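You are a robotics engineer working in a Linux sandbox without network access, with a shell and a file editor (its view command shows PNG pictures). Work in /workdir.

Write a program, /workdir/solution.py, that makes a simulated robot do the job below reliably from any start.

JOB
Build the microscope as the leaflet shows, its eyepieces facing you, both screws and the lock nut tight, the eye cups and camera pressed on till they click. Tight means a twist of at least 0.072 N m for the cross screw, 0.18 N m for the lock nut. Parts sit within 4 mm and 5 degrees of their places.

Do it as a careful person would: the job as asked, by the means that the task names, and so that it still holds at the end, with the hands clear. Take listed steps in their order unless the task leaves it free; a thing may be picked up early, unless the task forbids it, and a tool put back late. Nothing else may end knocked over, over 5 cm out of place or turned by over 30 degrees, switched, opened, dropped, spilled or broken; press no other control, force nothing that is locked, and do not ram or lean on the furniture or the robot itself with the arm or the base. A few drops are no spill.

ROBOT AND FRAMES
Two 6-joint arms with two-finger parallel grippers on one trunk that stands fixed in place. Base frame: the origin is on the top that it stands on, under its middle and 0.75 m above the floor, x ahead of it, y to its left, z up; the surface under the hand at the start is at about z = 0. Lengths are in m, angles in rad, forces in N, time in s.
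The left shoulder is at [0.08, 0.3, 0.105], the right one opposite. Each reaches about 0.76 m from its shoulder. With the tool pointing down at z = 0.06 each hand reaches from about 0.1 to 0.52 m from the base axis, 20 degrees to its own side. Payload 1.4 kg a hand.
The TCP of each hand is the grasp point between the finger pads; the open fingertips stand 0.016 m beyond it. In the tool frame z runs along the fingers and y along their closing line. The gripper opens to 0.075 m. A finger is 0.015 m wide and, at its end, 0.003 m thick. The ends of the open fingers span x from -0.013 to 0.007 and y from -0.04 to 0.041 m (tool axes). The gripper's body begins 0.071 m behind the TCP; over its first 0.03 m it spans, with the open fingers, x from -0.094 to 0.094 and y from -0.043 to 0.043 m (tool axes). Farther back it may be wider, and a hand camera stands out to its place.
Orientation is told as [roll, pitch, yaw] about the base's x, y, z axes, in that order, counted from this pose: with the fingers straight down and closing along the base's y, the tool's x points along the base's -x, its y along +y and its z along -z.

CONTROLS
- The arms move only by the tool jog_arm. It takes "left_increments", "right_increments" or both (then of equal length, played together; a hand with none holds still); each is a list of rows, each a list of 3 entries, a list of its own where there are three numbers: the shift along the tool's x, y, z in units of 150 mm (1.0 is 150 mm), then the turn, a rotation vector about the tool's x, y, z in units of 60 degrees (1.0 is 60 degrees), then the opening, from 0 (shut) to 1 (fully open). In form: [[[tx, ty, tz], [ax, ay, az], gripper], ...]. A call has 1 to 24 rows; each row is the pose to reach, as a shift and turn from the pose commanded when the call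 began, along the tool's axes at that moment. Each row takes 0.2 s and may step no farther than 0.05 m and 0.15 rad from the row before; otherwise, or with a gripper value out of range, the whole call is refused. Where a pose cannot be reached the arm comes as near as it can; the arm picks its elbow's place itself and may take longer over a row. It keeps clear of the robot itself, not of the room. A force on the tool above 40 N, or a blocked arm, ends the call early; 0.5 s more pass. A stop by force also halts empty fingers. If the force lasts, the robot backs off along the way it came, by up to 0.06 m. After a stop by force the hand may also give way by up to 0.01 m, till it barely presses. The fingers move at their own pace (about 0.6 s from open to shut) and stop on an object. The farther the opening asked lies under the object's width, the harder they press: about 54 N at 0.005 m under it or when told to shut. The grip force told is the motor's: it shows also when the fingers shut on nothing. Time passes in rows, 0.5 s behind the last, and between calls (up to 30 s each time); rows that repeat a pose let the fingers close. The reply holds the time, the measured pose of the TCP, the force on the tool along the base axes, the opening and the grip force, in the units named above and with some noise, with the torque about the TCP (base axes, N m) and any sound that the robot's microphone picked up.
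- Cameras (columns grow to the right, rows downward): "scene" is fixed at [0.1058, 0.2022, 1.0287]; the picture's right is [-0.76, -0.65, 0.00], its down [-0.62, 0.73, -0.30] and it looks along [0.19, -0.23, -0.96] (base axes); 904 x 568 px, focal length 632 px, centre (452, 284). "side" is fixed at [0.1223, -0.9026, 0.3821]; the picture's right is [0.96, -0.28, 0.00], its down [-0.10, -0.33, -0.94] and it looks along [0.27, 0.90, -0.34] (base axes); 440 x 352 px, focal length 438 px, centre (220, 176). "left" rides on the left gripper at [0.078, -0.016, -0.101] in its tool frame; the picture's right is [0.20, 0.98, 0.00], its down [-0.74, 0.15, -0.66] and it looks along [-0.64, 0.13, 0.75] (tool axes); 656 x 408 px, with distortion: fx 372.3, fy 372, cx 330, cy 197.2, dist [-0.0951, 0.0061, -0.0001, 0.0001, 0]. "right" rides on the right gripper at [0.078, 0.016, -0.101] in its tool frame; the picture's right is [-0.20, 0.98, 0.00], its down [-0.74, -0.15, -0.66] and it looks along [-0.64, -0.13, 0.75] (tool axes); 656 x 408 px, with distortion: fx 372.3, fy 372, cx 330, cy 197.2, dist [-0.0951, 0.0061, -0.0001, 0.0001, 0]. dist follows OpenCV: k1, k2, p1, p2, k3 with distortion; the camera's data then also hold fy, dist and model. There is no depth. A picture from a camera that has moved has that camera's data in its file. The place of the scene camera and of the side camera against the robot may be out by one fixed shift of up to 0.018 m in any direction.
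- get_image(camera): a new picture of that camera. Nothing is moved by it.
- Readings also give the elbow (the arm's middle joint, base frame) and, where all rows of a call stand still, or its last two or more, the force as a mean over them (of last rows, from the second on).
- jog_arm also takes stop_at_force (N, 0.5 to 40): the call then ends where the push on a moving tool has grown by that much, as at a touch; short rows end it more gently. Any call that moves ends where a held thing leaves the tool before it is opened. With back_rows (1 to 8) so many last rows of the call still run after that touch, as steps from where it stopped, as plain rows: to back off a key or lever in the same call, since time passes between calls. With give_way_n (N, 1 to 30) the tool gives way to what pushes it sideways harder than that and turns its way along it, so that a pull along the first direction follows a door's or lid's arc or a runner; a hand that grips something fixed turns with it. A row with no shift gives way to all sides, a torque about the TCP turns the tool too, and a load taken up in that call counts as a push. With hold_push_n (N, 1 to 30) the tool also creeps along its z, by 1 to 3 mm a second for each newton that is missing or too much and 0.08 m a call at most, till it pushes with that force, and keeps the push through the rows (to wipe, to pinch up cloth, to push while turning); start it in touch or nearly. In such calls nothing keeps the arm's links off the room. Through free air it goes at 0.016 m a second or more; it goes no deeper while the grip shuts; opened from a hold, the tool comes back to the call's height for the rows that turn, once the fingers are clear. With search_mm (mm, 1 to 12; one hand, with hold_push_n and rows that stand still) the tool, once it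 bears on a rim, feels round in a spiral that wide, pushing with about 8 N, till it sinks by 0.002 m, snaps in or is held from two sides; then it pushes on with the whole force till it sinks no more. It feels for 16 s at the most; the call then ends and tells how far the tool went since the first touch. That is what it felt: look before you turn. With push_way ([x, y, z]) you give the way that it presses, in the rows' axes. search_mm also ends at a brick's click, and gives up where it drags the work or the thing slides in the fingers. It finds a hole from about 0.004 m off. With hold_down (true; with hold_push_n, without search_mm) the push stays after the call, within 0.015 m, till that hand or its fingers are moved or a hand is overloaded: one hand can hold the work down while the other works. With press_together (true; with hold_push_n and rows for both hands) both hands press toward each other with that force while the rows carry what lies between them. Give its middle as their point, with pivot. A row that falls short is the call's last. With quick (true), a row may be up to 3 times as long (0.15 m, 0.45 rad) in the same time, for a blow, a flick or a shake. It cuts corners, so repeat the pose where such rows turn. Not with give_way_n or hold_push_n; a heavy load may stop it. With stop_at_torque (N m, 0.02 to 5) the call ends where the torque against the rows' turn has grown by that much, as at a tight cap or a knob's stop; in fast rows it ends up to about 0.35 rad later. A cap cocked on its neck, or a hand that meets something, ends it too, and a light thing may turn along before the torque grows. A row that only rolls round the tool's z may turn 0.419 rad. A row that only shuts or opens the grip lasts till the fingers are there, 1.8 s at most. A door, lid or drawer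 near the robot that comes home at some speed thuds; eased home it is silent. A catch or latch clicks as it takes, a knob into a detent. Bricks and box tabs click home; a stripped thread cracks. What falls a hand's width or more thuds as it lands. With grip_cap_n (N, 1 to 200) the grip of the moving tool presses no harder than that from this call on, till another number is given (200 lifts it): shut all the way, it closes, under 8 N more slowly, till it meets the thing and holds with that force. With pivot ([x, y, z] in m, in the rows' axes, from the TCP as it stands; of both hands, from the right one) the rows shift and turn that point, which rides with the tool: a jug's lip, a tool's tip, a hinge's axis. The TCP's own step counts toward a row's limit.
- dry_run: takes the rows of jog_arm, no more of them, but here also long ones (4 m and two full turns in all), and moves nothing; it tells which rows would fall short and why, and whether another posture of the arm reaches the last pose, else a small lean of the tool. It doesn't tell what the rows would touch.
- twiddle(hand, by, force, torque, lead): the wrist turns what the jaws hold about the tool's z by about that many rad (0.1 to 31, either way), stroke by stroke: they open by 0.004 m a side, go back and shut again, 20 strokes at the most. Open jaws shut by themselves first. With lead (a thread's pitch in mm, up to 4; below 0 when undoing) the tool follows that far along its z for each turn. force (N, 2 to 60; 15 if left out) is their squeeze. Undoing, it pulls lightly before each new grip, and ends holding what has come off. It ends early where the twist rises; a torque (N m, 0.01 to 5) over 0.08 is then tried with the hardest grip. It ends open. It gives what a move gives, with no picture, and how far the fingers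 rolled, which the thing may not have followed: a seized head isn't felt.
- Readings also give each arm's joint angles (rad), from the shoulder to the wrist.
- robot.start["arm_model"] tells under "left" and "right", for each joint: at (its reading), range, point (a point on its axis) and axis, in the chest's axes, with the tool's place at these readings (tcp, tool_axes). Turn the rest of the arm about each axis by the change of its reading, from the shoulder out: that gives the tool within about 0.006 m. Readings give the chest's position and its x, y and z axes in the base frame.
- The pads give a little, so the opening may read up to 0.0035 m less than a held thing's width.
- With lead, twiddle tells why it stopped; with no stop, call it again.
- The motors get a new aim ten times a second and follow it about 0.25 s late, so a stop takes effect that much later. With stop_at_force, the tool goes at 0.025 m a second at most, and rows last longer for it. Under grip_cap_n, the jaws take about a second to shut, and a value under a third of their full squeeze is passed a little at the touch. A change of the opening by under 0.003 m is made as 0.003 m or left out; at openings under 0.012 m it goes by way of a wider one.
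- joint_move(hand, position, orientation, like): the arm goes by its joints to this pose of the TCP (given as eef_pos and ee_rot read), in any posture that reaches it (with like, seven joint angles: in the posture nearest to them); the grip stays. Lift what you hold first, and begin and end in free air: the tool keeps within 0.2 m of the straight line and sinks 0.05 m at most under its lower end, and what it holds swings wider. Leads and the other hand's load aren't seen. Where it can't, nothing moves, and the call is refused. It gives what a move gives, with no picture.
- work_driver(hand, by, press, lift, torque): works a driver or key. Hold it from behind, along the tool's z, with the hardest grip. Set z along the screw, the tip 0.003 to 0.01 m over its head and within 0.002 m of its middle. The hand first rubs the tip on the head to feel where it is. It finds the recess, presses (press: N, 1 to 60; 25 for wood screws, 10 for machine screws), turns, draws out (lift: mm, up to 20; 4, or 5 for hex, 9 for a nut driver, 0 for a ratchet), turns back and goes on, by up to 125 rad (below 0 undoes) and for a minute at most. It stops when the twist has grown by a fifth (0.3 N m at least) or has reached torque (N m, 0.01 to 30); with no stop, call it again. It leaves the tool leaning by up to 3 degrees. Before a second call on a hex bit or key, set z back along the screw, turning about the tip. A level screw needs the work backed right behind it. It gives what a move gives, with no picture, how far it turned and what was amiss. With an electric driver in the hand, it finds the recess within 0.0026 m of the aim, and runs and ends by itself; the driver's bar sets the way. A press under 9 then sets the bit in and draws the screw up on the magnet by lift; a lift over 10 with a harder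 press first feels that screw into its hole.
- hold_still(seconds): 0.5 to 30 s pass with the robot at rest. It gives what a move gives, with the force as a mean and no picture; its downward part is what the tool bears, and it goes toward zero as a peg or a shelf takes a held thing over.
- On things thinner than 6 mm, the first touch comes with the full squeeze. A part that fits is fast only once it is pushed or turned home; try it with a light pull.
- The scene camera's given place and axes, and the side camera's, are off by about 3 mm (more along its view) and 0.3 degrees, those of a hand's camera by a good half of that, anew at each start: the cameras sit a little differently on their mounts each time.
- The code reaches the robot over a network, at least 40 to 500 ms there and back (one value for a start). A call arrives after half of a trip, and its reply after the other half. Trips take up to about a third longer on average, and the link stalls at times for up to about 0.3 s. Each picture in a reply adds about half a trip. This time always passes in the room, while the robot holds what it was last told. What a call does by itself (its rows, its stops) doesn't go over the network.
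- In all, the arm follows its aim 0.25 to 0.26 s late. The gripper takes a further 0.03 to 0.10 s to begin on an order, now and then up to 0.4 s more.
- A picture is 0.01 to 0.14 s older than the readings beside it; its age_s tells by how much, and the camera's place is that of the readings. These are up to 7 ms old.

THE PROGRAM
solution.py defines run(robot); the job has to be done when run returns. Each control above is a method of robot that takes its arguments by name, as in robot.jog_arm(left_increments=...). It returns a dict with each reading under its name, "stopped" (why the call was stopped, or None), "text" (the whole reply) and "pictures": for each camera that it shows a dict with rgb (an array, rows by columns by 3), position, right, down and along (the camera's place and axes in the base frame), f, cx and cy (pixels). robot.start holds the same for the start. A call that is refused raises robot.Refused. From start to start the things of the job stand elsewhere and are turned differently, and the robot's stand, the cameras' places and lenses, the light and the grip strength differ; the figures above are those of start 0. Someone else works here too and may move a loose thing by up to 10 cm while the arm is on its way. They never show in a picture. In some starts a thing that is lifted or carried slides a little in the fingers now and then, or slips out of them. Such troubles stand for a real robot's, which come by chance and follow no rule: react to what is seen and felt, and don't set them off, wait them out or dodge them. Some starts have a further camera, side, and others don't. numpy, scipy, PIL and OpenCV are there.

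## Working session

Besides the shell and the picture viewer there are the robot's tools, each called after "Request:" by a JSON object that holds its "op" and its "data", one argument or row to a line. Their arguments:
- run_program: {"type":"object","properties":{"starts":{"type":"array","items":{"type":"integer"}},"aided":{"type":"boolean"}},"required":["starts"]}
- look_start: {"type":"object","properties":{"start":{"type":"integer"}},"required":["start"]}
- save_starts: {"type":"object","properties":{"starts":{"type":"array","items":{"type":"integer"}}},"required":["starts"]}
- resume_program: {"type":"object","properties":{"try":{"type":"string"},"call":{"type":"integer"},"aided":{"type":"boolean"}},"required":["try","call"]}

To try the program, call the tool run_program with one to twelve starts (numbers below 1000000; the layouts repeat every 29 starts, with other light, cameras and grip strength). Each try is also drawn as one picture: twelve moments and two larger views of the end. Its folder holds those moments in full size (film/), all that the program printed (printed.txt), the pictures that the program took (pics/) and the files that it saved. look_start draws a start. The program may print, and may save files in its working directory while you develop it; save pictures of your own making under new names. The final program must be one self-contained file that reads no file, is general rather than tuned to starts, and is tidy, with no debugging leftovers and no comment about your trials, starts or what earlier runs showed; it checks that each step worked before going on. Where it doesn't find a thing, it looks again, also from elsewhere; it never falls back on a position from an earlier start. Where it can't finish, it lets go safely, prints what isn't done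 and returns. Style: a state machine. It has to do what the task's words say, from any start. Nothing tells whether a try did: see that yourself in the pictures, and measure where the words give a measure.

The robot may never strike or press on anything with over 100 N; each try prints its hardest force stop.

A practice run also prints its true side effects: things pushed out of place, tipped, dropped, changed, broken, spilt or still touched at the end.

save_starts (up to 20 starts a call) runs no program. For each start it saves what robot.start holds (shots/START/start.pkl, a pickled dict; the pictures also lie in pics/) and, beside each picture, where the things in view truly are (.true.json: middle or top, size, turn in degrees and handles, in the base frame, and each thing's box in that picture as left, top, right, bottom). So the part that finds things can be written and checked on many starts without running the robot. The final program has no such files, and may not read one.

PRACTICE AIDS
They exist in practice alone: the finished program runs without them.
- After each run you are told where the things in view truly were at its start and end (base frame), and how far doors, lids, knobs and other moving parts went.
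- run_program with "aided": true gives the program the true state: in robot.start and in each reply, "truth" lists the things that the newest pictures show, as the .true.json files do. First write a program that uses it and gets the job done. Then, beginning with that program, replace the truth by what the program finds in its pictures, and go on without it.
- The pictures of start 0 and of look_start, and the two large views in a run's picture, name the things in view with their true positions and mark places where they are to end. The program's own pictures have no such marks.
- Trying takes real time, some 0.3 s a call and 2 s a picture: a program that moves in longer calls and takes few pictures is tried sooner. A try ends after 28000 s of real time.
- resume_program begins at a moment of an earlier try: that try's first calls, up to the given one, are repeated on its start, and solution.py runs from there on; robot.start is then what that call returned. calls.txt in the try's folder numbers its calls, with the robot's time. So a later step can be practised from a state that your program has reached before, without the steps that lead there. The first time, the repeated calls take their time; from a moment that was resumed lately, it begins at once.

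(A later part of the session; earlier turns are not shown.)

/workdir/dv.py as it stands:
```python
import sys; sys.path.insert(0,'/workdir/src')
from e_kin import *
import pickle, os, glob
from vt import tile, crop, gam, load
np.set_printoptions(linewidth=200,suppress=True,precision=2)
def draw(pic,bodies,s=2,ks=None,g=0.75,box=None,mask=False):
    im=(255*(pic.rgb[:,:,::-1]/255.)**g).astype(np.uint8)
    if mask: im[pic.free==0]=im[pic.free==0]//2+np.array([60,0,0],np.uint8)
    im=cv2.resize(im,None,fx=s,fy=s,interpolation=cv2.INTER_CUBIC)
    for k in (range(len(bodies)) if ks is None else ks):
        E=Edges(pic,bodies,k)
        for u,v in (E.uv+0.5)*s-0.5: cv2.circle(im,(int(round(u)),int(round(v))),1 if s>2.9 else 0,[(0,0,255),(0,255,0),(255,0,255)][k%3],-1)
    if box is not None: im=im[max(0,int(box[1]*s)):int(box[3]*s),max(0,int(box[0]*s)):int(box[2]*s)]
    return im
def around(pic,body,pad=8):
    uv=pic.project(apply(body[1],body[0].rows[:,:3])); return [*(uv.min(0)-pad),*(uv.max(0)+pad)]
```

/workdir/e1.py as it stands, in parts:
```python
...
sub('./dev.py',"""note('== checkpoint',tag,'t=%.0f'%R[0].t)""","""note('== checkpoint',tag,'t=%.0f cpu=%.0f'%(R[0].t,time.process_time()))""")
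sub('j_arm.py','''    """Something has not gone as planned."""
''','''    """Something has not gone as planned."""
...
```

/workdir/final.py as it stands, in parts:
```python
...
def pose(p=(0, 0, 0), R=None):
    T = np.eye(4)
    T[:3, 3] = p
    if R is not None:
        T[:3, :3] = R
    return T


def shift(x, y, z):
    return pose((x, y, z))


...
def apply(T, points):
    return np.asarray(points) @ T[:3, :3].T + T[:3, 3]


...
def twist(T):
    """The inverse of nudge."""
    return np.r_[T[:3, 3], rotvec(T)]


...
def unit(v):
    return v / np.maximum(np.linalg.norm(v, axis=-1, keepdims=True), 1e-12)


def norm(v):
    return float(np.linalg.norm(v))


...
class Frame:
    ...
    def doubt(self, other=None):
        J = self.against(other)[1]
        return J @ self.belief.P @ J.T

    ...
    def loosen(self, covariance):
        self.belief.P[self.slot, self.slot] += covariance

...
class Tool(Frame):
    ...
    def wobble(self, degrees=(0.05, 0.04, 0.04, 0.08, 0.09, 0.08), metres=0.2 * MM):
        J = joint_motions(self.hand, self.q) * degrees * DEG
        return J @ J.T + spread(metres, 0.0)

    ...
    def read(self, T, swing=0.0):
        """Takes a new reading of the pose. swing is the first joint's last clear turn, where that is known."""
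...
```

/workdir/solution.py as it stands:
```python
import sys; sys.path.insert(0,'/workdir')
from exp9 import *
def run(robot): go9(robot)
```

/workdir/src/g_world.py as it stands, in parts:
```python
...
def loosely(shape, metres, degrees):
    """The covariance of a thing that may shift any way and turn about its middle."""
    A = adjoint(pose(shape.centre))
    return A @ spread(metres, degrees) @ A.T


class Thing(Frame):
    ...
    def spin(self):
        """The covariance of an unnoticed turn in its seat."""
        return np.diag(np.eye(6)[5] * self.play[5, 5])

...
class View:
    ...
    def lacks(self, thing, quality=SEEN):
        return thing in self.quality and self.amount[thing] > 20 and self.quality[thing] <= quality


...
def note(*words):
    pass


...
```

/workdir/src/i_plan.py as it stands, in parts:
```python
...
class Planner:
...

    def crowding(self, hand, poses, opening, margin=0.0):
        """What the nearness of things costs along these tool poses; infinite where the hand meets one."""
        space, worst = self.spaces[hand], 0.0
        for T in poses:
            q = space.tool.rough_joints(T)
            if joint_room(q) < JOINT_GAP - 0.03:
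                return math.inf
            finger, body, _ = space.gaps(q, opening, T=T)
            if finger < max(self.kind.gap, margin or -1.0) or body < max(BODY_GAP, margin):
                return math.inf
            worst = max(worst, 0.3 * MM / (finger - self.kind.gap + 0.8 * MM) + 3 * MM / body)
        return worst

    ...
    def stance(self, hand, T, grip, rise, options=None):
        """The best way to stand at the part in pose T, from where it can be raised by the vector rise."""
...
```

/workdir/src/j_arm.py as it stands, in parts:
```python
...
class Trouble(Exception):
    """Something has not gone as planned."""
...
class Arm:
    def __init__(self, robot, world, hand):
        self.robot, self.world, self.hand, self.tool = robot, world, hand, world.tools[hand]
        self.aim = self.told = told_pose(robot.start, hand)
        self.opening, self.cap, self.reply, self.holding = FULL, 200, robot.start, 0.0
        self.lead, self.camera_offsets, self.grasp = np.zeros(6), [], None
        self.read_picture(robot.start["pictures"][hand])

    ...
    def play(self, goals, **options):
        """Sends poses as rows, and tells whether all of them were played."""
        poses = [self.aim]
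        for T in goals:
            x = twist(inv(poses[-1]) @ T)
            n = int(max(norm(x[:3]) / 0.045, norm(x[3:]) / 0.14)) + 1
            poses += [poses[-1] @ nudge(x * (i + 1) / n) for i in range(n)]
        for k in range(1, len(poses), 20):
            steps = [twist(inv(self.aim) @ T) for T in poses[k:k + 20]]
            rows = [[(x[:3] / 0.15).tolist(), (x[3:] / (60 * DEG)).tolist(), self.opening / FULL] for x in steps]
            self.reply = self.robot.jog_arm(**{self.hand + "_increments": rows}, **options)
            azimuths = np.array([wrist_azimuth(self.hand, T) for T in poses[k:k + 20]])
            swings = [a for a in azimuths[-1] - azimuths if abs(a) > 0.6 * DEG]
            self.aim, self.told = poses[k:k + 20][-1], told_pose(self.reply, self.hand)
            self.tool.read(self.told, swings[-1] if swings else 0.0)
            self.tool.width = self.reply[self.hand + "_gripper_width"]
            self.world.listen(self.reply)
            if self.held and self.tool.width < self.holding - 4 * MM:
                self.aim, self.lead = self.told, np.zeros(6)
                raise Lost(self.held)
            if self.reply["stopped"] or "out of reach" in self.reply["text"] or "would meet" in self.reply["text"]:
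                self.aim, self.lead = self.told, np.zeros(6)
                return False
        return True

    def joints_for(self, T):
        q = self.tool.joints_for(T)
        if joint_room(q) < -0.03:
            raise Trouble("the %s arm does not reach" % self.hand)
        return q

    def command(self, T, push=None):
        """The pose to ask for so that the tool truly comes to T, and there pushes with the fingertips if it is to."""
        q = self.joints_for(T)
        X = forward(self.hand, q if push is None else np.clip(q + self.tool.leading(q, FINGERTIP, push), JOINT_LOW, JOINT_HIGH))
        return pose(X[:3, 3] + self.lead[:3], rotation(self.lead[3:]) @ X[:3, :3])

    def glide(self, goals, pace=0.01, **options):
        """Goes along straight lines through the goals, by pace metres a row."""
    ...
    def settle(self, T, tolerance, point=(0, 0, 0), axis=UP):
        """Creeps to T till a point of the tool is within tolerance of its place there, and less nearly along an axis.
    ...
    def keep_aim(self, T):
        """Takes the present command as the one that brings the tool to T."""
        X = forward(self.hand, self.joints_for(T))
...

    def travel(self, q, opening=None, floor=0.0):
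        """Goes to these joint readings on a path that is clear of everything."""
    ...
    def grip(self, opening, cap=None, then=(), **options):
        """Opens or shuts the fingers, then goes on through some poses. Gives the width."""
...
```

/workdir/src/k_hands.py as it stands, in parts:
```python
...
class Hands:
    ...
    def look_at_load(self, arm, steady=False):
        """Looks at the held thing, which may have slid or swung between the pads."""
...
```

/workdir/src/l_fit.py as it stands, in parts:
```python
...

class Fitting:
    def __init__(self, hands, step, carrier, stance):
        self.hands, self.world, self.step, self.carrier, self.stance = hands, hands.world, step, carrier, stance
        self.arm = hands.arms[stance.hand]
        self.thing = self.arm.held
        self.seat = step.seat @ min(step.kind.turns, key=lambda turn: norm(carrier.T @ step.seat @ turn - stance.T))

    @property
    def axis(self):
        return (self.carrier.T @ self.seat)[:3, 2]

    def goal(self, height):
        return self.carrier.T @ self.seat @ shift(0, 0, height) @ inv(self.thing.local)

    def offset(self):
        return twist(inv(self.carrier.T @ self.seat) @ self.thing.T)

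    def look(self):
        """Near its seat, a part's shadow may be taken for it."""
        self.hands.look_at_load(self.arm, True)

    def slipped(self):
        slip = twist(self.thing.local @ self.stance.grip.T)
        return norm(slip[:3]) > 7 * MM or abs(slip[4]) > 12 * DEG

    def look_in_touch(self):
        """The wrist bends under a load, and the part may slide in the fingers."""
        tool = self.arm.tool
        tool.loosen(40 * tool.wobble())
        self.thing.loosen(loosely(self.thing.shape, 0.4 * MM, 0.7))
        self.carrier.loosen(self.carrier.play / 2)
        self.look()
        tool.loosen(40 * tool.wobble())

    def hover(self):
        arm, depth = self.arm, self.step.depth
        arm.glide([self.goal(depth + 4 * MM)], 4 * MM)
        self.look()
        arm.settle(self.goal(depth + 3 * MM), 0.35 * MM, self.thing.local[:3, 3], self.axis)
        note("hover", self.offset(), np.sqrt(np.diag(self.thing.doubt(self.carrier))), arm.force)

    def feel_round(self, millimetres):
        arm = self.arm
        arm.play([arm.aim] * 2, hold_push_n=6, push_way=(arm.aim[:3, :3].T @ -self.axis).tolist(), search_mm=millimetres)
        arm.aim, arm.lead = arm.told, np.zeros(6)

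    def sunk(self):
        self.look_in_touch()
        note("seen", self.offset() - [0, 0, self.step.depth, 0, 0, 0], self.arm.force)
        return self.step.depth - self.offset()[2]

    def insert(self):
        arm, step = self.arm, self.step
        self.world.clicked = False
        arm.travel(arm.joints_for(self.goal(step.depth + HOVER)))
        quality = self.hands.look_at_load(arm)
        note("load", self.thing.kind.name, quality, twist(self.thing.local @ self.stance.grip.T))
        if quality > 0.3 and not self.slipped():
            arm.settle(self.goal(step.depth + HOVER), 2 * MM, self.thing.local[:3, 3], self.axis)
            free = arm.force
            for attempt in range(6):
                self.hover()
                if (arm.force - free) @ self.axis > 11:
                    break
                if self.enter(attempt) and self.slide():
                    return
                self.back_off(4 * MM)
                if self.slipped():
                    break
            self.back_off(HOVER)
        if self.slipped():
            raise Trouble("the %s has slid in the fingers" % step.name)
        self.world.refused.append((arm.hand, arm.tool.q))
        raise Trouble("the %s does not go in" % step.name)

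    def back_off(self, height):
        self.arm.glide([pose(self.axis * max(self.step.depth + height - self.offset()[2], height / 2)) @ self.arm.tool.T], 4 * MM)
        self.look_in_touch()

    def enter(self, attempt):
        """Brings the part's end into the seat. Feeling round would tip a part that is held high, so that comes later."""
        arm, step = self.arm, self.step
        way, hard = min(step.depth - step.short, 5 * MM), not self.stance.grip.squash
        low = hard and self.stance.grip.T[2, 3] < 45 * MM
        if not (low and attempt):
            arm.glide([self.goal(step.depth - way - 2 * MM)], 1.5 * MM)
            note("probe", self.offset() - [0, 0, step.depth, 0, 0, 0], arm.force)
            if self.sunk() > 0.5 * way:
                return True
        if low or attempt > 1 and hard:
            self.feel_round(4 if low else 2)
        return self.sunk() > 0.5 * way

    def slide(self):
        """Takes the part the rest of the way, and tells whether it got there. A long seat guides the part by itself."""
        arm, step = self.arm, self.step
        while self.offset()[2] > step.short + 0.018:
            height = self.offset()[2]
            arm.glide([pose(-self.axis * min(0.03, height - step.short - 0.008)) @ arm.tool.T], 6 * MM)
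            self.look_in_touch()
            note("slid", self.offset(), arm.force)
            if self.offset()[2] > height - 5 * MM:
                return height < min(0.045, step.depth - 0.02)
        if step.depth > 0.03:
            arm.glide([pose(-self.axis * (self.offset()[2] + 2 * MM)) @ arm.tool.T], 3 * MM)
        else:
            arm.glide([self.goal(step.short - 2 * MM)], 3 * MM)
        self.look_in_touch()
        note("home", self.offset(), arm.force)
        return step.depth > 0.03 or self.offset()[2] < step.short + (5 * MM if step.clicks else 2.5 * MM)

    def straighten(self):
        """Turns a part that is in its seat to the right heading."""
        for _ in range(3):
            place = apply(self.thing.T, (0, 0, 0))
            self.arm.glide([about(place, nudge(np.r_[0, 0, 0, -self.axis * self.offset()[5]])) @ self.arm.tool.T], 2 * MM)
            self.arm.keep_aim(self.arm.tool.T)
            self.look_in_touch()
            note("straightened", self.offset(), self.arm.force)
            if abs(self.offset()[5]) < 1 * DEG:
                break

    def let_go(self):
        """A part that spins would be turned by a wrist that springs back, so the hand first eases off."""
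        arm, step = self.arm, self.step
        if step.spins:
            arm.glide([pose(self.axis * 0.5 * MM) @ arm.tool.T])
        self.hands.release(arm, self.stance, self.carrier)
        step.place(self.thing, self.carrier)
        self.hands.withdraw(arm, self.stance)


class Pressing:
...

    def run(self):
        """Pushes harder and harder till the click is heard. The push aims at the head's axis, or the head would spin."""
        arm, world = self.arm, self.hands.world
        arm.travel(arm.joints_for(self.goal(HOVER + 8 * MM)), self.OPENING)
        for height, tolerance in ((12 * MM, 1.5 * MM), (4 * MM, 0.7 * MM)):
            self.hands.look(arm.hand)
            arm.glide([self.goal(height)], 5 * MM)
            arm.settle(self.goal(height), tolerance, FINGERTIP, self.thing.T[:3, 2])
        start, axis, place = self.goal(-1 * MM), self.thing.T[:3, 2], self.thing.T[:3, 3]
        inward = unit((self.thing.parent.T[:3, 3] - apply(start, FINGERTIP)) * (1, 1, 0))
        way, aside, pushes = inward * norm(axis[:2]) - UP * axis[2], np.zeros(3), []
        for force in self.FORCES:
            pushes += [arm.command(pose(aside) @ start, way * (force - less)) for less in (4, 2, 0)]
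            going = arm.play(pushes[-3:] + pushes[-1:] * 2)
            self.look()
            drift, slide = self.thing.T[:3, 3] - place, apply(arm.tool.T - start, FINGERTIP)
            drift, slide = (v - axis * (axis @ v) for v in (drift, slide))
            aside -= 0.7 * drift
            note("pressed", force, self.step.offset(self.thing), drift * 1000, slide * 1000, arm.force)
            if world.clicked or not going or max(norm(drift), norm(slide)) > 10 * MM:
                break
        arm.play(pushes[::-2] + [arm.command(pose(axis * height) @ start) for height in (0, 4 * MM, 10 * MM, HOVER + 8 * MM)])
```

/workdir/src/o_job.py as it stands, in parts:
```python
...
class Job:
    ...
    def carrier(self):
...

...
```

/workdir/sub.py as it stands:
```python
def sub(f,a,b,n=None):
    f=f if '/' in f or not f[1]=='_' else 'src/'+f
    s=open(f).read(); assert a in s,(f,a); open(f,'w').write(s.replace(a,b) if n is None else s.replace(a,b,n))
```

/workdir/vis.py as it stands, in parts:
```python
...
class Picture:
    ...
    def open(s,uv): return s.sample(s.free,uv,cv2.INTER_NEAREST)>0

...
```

```bash
cd /workdir; python3 - <<'E'
from sub import sub
sub('i_plan.py','margin=0.0):','margin=-math.inf):')
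sub('i_plan.py','max(self.kind.gap, margin or -1.0)','max(self.kind.gap, margin)')
s=open('src/l_fit.py').read()
a=s.index('class Fitting:'); b=s.index('    def straighten(self):')
new='''class Fitting:
    ASIDE = np.array([(0, 0), (0, 0), (0.9, 0), (-0.9, 0), (0, 0.9), (0, -0.9), (0, 0)]) * MM

    def __init__(self, hands, step, carrier, stance):
        self.hands, self.world, self.step, self.carrier, self.stance = hands, hands.world, step, carrier, stance
        self.arm = hands.arms[stance.hand]
        self.thing, self.view = self.arm.held, None
        self.seat = step.seat @ min(step.kind.turns, key=lambda turn: norm(carrier.T @ step.seat @ turn - stance.T))

    @property
    def axis(self):
        return (self.carrier.T @ self.seat)[:3, 2]

    def goal(self, height, aside=(0, 0)):
        return self.carrier.T @ self.seat @ shift(*aside, height) @ inv(self.thing.local)

    def offset(self):
        return twist(inv(self.carrier.T @ self.seat) @ self.thing.T)

    def look(self):
        """Near its seat, a part's shadow may be taken for it."""
        self.view = self.hands.look_at_load(self.arm, True)

    def slipped(self):
        slip = twist(self.thing.local @ self.stance.grip.T)
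        return norm(slip[:3]) > 7 * MM or abs(slip[4]) > 12 * DEG

    def look_in_touch(self):
        """The wrist bends under a load, and the part may slide in the fingers."""
        tool = self.arm.tool
        tool.loosen(40 * tool.wobble())
        self.thing.loosen(loosely(self.thing.shape, 0.4 * MM, 0.7))
        self.carrier.loosen(self.carrier.play / 2)
        self.look()
        tool.loosen(40 * tool.wobble())

    def is_below(self, height):
        """Whether the part is seen to be in line with its seat and lower than a height."""
        self.look_in_touch()
        offset = self.offset()
        note("seen", offset - [0, 0, self.step.depth, 0, 0, 0], self.arm.force, height * 1000)
        strayed = self.carrier.spins and (self.view.lacks(self.carrier, 0.35) or offset[2] < -4 * MM)
        return offset[2] < height and norm(offset[:2]) < 4 * MM and not strayed

    def insert(self):
        arm, step = self.arm, self.step
        self.world.clicked = False
        arm.travel(arm.joints_for(self.goal(step.depth + HOVER)))
        view = self.hands.look_at_load(arm)
        note("load", self.thing.kind.name, view.quality.get(self.thing, 0.0), twist(self.thing.local @ self.stance.grip.T))
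        if not view.lacks(self.thing, 0.3) and not self.slipped():
            arm.settle(self.goal(step.depth + HOVER), 2 * MM, self.thing.local[:3, 3], self.axis)
            free = arm.force
            for attempt, aside in enumerate(self.ASIDE):
                self.hover(aside)
                if (arm.force - free) @ self.axis > 11:
                    break
                if self.enter(attempt) and self.slide():
                    return
                self.back_off(9 * MM)
                if self.slipped():
                    break
            self.back_off(HOVER)
        if self.slipped():
            raise Trouble("the %s has slid in the fingers" % step.name)
        self.world.refused.append((arm.hand, arm.tool.q))
        raise Trouble("the %s does not go in" % step.name)

    def back_off(self, height):
        self.arm.glide([pose(self.axis * max(self.step.depth + height - self.offset()[2], height / 2)) @ self.arm.tool.T], 4 * MM)
        self.look_in_touch()

    def hover(self, aside):
        arm, depth = self.arm, self.step.depth
        arm.glide([self.goal(depth + 5 * MM, aside)], 4 * MM)
        for k in range(3):
            self.look()
            if k and norm(self.offset()[:2] - aside) < 0.45 * MM:
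                break
            arm.settle(self.goal(depth + 2.7 * MM, aside), 0.3 * MM, self.thing.local[:3, 3], self.axis)
        note("hover", self.offset(), np.sqrt(np.diag(self.thing.doubt(self.carrier))), arm.force)

    def enter(self, attempt):
        """Brings the part's end into the seat. A part that stops on the rim is moved round on it, unless the seat would spin."""
        arm, step = self.arm, self.step
        way = min(step.depth - step.short, 5 * MM)
        arm.keep_aim(arm.tool.T)
        arm.glide([pose(self.axis * (step.depth - way - 2 * MM - self.offset()[2])) @ arm.tool.T], 1.5 * MM)
        note("probe", self.offset() - [0, 0, step.depth, 0, 0, 0], arm.force)
        height = step.depth - max(0.65 * way, way - 0.5 * MM) if step.kind is DISC else step.depth - 0.65 * way
        if self.is_below(height):
            return True
        if self.carrier.spins and self.axis[2] < 0.9 or self.stance.grip.squash:
            return False
        self.wiggle(2 * MM)
        if self.is_below(height):
            return True
        if self.stance.grip.T[2, 3] < 45 * MM and step.depth > 10.5 * MM or attempt > 4:
            self.feel_round(3)
            return self.is_below(height)
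        return False

    def wiggle(self, radius):
        """Moves the part round in small circles under the light push that it has."""
        arm, (x, y) = self.arm, (self.carrier.T @ self.seat)[:3, :2].T
        turns = [(radius * min(k / 6, 1, (19 - k) / 2), k * math.pi / 4) for k in range(1, 20)]
        arm.play([pose(r * (x * math.cos(a) + y * math.sin(a))) @ arm.aim for r, a in turns])
        note("wiggled")

    def feel_round(self, millimetres):
        arm = self.arm
        arm.play([arm.aim] * 2, hold_push_n=6, push_way=(arm.aim[:3, :3].T @ -self.axis).tolist(), search_mm=millimetres)
        arm.aim = arm.told

    def slide(self):
        """Takes the part the rest of the way, and tells whether it got there. A long seat guides the part by itself."""
        arm, step = self.arm, self.step
        while self.offset()[2] > step.short + 0.018:
            height = self.offset()[2]
            arm.glide([pose(-self.axis * min(0.03, height - step.short - 0.008)) @ arm.tool.T], 6 * MM)
            self.look_in_touch()
            note("slid", self.offset(), arm.force)
            if self.offset()[2] > height - 5 * MM:
                return height < min(0.045, step.depth - 0.02)
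        if step.depth > 0.03:
            arm.glide([pose(-self.axis * (self.offset()[2] + 2 * MM)) @ arm.tool.T], 3 * MM)
            self.look_in_touch()
            return True
        if self.offset()[2] > step.short + 8 * MM:
            arm.glide([self.goal(step.short + 5 * MM)], 3 * MM)
            if not self.is_below(step.short + 9 * MM):
                return False
        arm.glide([self.goal(step.short - 2 * MM)], 3 * MM)
        return self.is_below(step.short + (5 * MM if step.clicks else 2.5 * MM))

'''
s=s[:a]+new+s[b:]
a=s.index('    def run(self):\n        """Pushes')
s=s[:a]+'''    def run(self):
        """The fingertips creep ahead under the push, so each new try starts farther back."""
        arm, creep = self.arm, np.zeros(3)
        arm.travel(arm.joints_for(self.goal(HOVER + 8 * MM)), self.OPENING)
        for _ in range(3):
            aside = -creep * min(1, 11 * MM / (norm(creep) + 1e-9))
            for height, tolerance in ((12 * MM, 1.5 * MM), (4 * MM, 0.7 * MM)):
                self.hands.look(arm.hand)
                arm.glide([pose(aside) @ self.goal(height)], 5 * MM)
                arm.settle(pose(aside) @ self.goal(height), tolerance, FINGERTIP, self.thing.T[:3, 2])
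            creep = self.push(aside) - aside
            if self.hands.world.clicked or norm(creep) < 6 * MM:
                break
        arm.glide([self.goal(HOVER + 8 * MM)])

    def push(self, aside):
        """Pushes harder and harder till the click is heard, and tells where on the part the fingertips were then.

        The push aims at the head's axis, or the head would spin."""
        arm, world = self.arm, self.hands.world
        start, axis, place = pose(aside) @ self.goal(-1 * MM), self.thing.T[:3, 2], self.thing.T[:3, 3]
        inward = unit((self.thing.parent.T[:3, 3] - apply(start, FINGERTIP)) * (1, 1, 0))
        way, against, pushes = inward * norm(axis[:2]) - UP * axis[2], np.zeros(3), []
        for force in self.FORCES:
            pushes += [arm.command(pose(against) @ start, way * (force - less)) for less in (4, 2, 0)]
            going = arm.play(pushes[-3:] + pushes[-1:] * 2)
            self.look()
            drift, spot = self.thing.T[:3, 3] - place, apply(arm.tool.T - self.goal(0), FINGERTIP)
            drift, spot = (v - axis * (axis @ v) for v in (drift, spot))
            against -= 0.7 * drift
            note("pressed", force, self.step.offset(self.thing), drift * 1000, spot * 1000, arm.force)
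            if world.clicked or not going or max(norm(drift), norm(spot)) > 10 * MM:
                break
        arm.play(pushes[::-2] + [arm.command(pose(axis * height) @ start) for height in (0, 4 * MM, 10 * MM, 15 * MM)])
        return spot
'''
open('src/l_fit.py','w').write(s)
sub('j_arm.py','''                self.aim, self.lead = self.told, np.zeros(6)
                return False''','''                self.aim = self.told
                return False''')
sub('j_arm.py','''                self.aim, self.lead = self.told, np.zeros(6)
                raise Lost''','''                self.aim = self.told
                raise Lost''')
E
grep -n "lead" src/m_turn.py src/n_base.py | cut -c1-140; grep -n "look_at_load" src/*.py | cut -c1-120
```

```text
src/m_turn.py:88:        arm, rows, lead = self.arm, self.rows(swing, height, push), self.arm.lead
src/m_turn.py:95:        arm.lead = np.clip(lead + np.r_[0.3 * error[:2], np.zeros(4)], -0.02, 0.02)
src/m_turn.py:120:        rows, lead = self.rows(swing, 0.0), arm.lead
src/m_turn.py:126:        arm.lead = lead
src/k_hands.py:28:    def look_at_load(self, arm, steady=False):
src/k_hands.py:260:        self.look_at_load(arm)
src/l_fit.py:27:        self.view = self.hands.look_at_load(self.arm, True)
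src/l_fit.py:54:        view = self.hands.look_at_load(arm)
```

```bash
cd /workdir; ls; wc -l src/*.py; cat rs.sh; cat dev.py
```

```text
__pycache__
b0.pkl
b1.pkl
ba_14_0.pkl
ba_14_5.pkl
build.py
cu
dev.py
devlib.py
dims.json
dv.py
e1.py
exp1.py
exp2.py
exp3.py
exp9.py
f1.py
f2.py
f3.py
f4.py
f5.py
final.py
fitdev.py
fixes.py
lg.sh
mv.py
ov.py
pdev.py
pics
r16.sh
rs.sh
runs
shots
solution.py
src
start0
sub.py
t1.py
t10.py
t11.py
t12.py
t13.py
t14.py
t15.py
t16.py
t17.py
t18.py
t19.py
t2.py
t20.py
t21.py
t22.py
t23.py
t24.py
t25.py
t26.py
t27.py
t28.py
t29.py
t3.py
t30.py
t31.py
t32.py
t33.py
t34.py
t35.py
t36.py
t37.py
t38.py
t39.py
t4.py
t40.py
t41.py
t42.py
t43.py
t44.py
t45.py
t46.py
t47.py
t48.py
t49.py
t5.py
t6.py
t7.py
t8.py
t9.py
tab.py
v
views.pkl
vis.py
vt.py
   128 src/a_geom.py
   187 src/b_shape.py
   192 src/c_parts.py
   216 src/d_picture.py
   127 src/e_kin.py
   184 src/f_belief.py
   238 src/g_world.py
   243 src/h_find.py
   125 src/h_space.py
   290 src/i_plan.py
   161 src/j_arm.py
   290 src/k_hands.py
   229 src/l_fit.py
   144 src/m_turn.py
    91 src/n_base.py
   233 src/o_job.py
  3078 total
#!/bin/sh
# rs.sh TRY CALL UPTO [fixname]: write a solution.py that resumes the job (TRY - = fresh)
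if [ "$1" = - ]; then R=None; else R="('$1',$2)"; fi
printf "import sys; sys.path.insert(0,'/workdir')\nfrom fixes import *\ndef run(robot): go(robot,$R,$3,${4:-None})\n" > /workdir/solution.py
# dev harness: call counting, checkpoints, overlays, truth
import sys,os,pickle,json,time,io
sys.path[:0]=['/workdir','/workdir/src']
import importlib
MODS=sorted(f[:-3] for f in os.listdir('/workdir/src') if f.endswith('.py'))
top=importlib.import_module(MODS[-1]); globals().update({k:v for k,v in vars(top).items() if not k.startswith('__')})
import dv
from t6 import KN,truth_pose,things_of,LEAF,desc
import resource
def fmt(x):
    if isinstance(x,np.ndarray):
        if x.shape==(6,): return '[%s|%s]'%(' '.join('%.1f'%(v*1e3) for v in x[:3]),' '.join('%.1f'%(v/DEG) for v in x[3:]))
        return '['+' '.join('%.3g'%v for v in x.ravel())+']'
    return '%.4g'%x if isinstance(x,float) else str(x)
class Rob:
    def __init__(s,robot): s.r,s.n,s.start,s.Refused,s.t,s.truth=robot,0,robot.start,robot.Refused,0,None; s.log=open('log.txt','w')
    def __getattr__(s,k):
        def f(**kw):
            s.n+=1; r=getattr(s.r,k)(**kw); s.t=r.get('time_s',s.t)
            if 'truth' in r: s.truth=things_of(r['truth'])
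            ex=[l for l in r.get('text','').split('\n') if not l.startswith(('time_s','left_','right_','chest','stops so far')) and 'joints allow' not in l and (k!='get_image' or 'heard' in l or 'snap' in l)]
            if ex: s.note('   !',' / '.join(ex)[:400])
            return r
        return f
    def note(s,*a): print(s.n,*map(fmt,a),file=s.log,flush=True)
R=[None]
def _note(*a): R[0].note(*a) if R[0] else print(*map(fmt,a))
for m in MODS:
    if hasattr(sys.modules[m],'note'): sys.modules[m].note=_note; sys.modules[m].desc=desc
note=_note
NAMED={}
for k,v in list(globals().items()):
    if isinstance(v,Kind):
        NAMED[k]=v; NAMED[k+'.s']=v.shape
        for i,g in enumerate(v.grips): NAMED[f'{k}.g{i}']=g
for i,st in enumerate(STEPS): NAMED[f'st{i}']=st
IDS={id(v):k for k,v in NAMED.items()}
class Pk(pickle.Pickler):
    def persistent_id(s,o): return 'robot' if isinstance(o,Rob) else 'blanks' if type(o) is dict and isinstance(o.get('right'),Picture) else IDS.get(id(o))
class Up(pickle.Unpickler):
    def persistent_load(s,k): return R[0] if k=='robot' else World.blanks if k=='blanks' else NAMED[k]
World.blanks={h:Picture(pickle.load(open('/workdir/shots/1/start.pkl','rb'))['pictures'][h]) for h in HANDS}
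def save(obj,tag):
    os.makedirs('ck',exist_ok=True); Pk(open(f'ck/{R[0].n}.pkl','wb')).dump(obj); note('== checkpoint',tag,'t=%.0f cpu=%.0f'%(R[0].t,time.process_time()))
def restore(path):
    if R[0] is not None: R[0].n=int(os.path.basename(path)[:-4])
    return Up(open(path,'rb')).load()
import zlib
_view,_follow=World.view,World.follow
def view(w,data,name):
    if R[0] is not None:
        f=io.BytesIO(); d=dict(data); d['rgb']=cv2.imencode('.png',np.asarray(d['rgb']))[1]; Pk(f).dump((w,d,name)); os.makedirs('o',exist_ok=True)
        open(f'o/{R[0].n or name}.z','wb').write(zlib.compress(f.getvalue(),1))
    return _view(w,data,name)
def brief(v): return ' '.join(f'{t.kind.name.split()[-1][:5]}:{v.amount[t]:.0f}/{q:.2f}' for t,q in v.quality.items())
def follow(w,v,*a,**k):
    _follow(w,v,*a,**k)
    if R[0] is not None: note('  look',brief(v))
    return v
World.view,World.follow=view,follow
def rundir(r):
    import glob; r=str(r); return glob.glob(f'/workdir/runs/{int(r.split("_")[0]):03d}_start{r.split("_")[1] if "_" in r else "*"}')[0]
def replay(r,n):
    while str(n).isdigit() and int(n)>0 and not os.path.exists(f'{rundir(r)}/o/{n}.z'): n=int(n)-1
    w,d,name=Up(io.BytesIO(zlib.decompress(open(f'{rundir(r)}/o/{n}.z','rb').read()))).load(); d['rgb']=cv2.imdecode(d['rgb'],1)
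    return w,d,name
def start(robot):
    R[0]=Rob(robot); return R[0]
def from_truth(w,truth):
    for t in truth:
        k=KN.get(t['name'])
        if k is None: continue
        T=truth_pose(t,k)
        if any(x.kind is k and norm(apply(x.T,k.shape.centre)-apply(T,k.shape.centre))<0.012 for x in w.known()): continue
        x=next((x for x in w.things if x.kind is k and not x.known),None)
        if x: x.put(T,1.5*MM,1.5 if k.folds or k is SCREW else .1)
import o_job,traceback
o_job.desc=desc
UPTO=[99]
def _ck(job):
    job.trouble=job.__dict__.get('trouble')
    save(job,'%s next=%s'%(job.step and job.step.name,job.state and job.state.__name__))
    if len(job.built)-1>=UPTO[0] or R[0].n>3000: job.state=None
o_job.checkpoint=_ck
def go(robot,resume=None,upto=99,fix=None):
    rob=start(robot); UPTO[0]=upto
    try:
        job=restore(f'/workdir/runs/{resume[0]}/ck/{resume[1]}.pkl') if resume else Job(rob)
        if fix: job=fix(job,rob) or job
        job.run()
    except Exception: note(traceback.format_exc())
Lost.__reduce__=lambda s:(Lost,(s.thing,))
Arm.holding=0.0
World.clicked=False
Thing.rise=UP*HOVER
Thing.play=np.zeros((6,6))
Tool.slack=0.0
World.refused=[]
World.rng=np.random.default_rng(0)
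if os.getcwd()=='/workdir' and os.path.exists('v/a.png'): os.remove('v/a.png')
```

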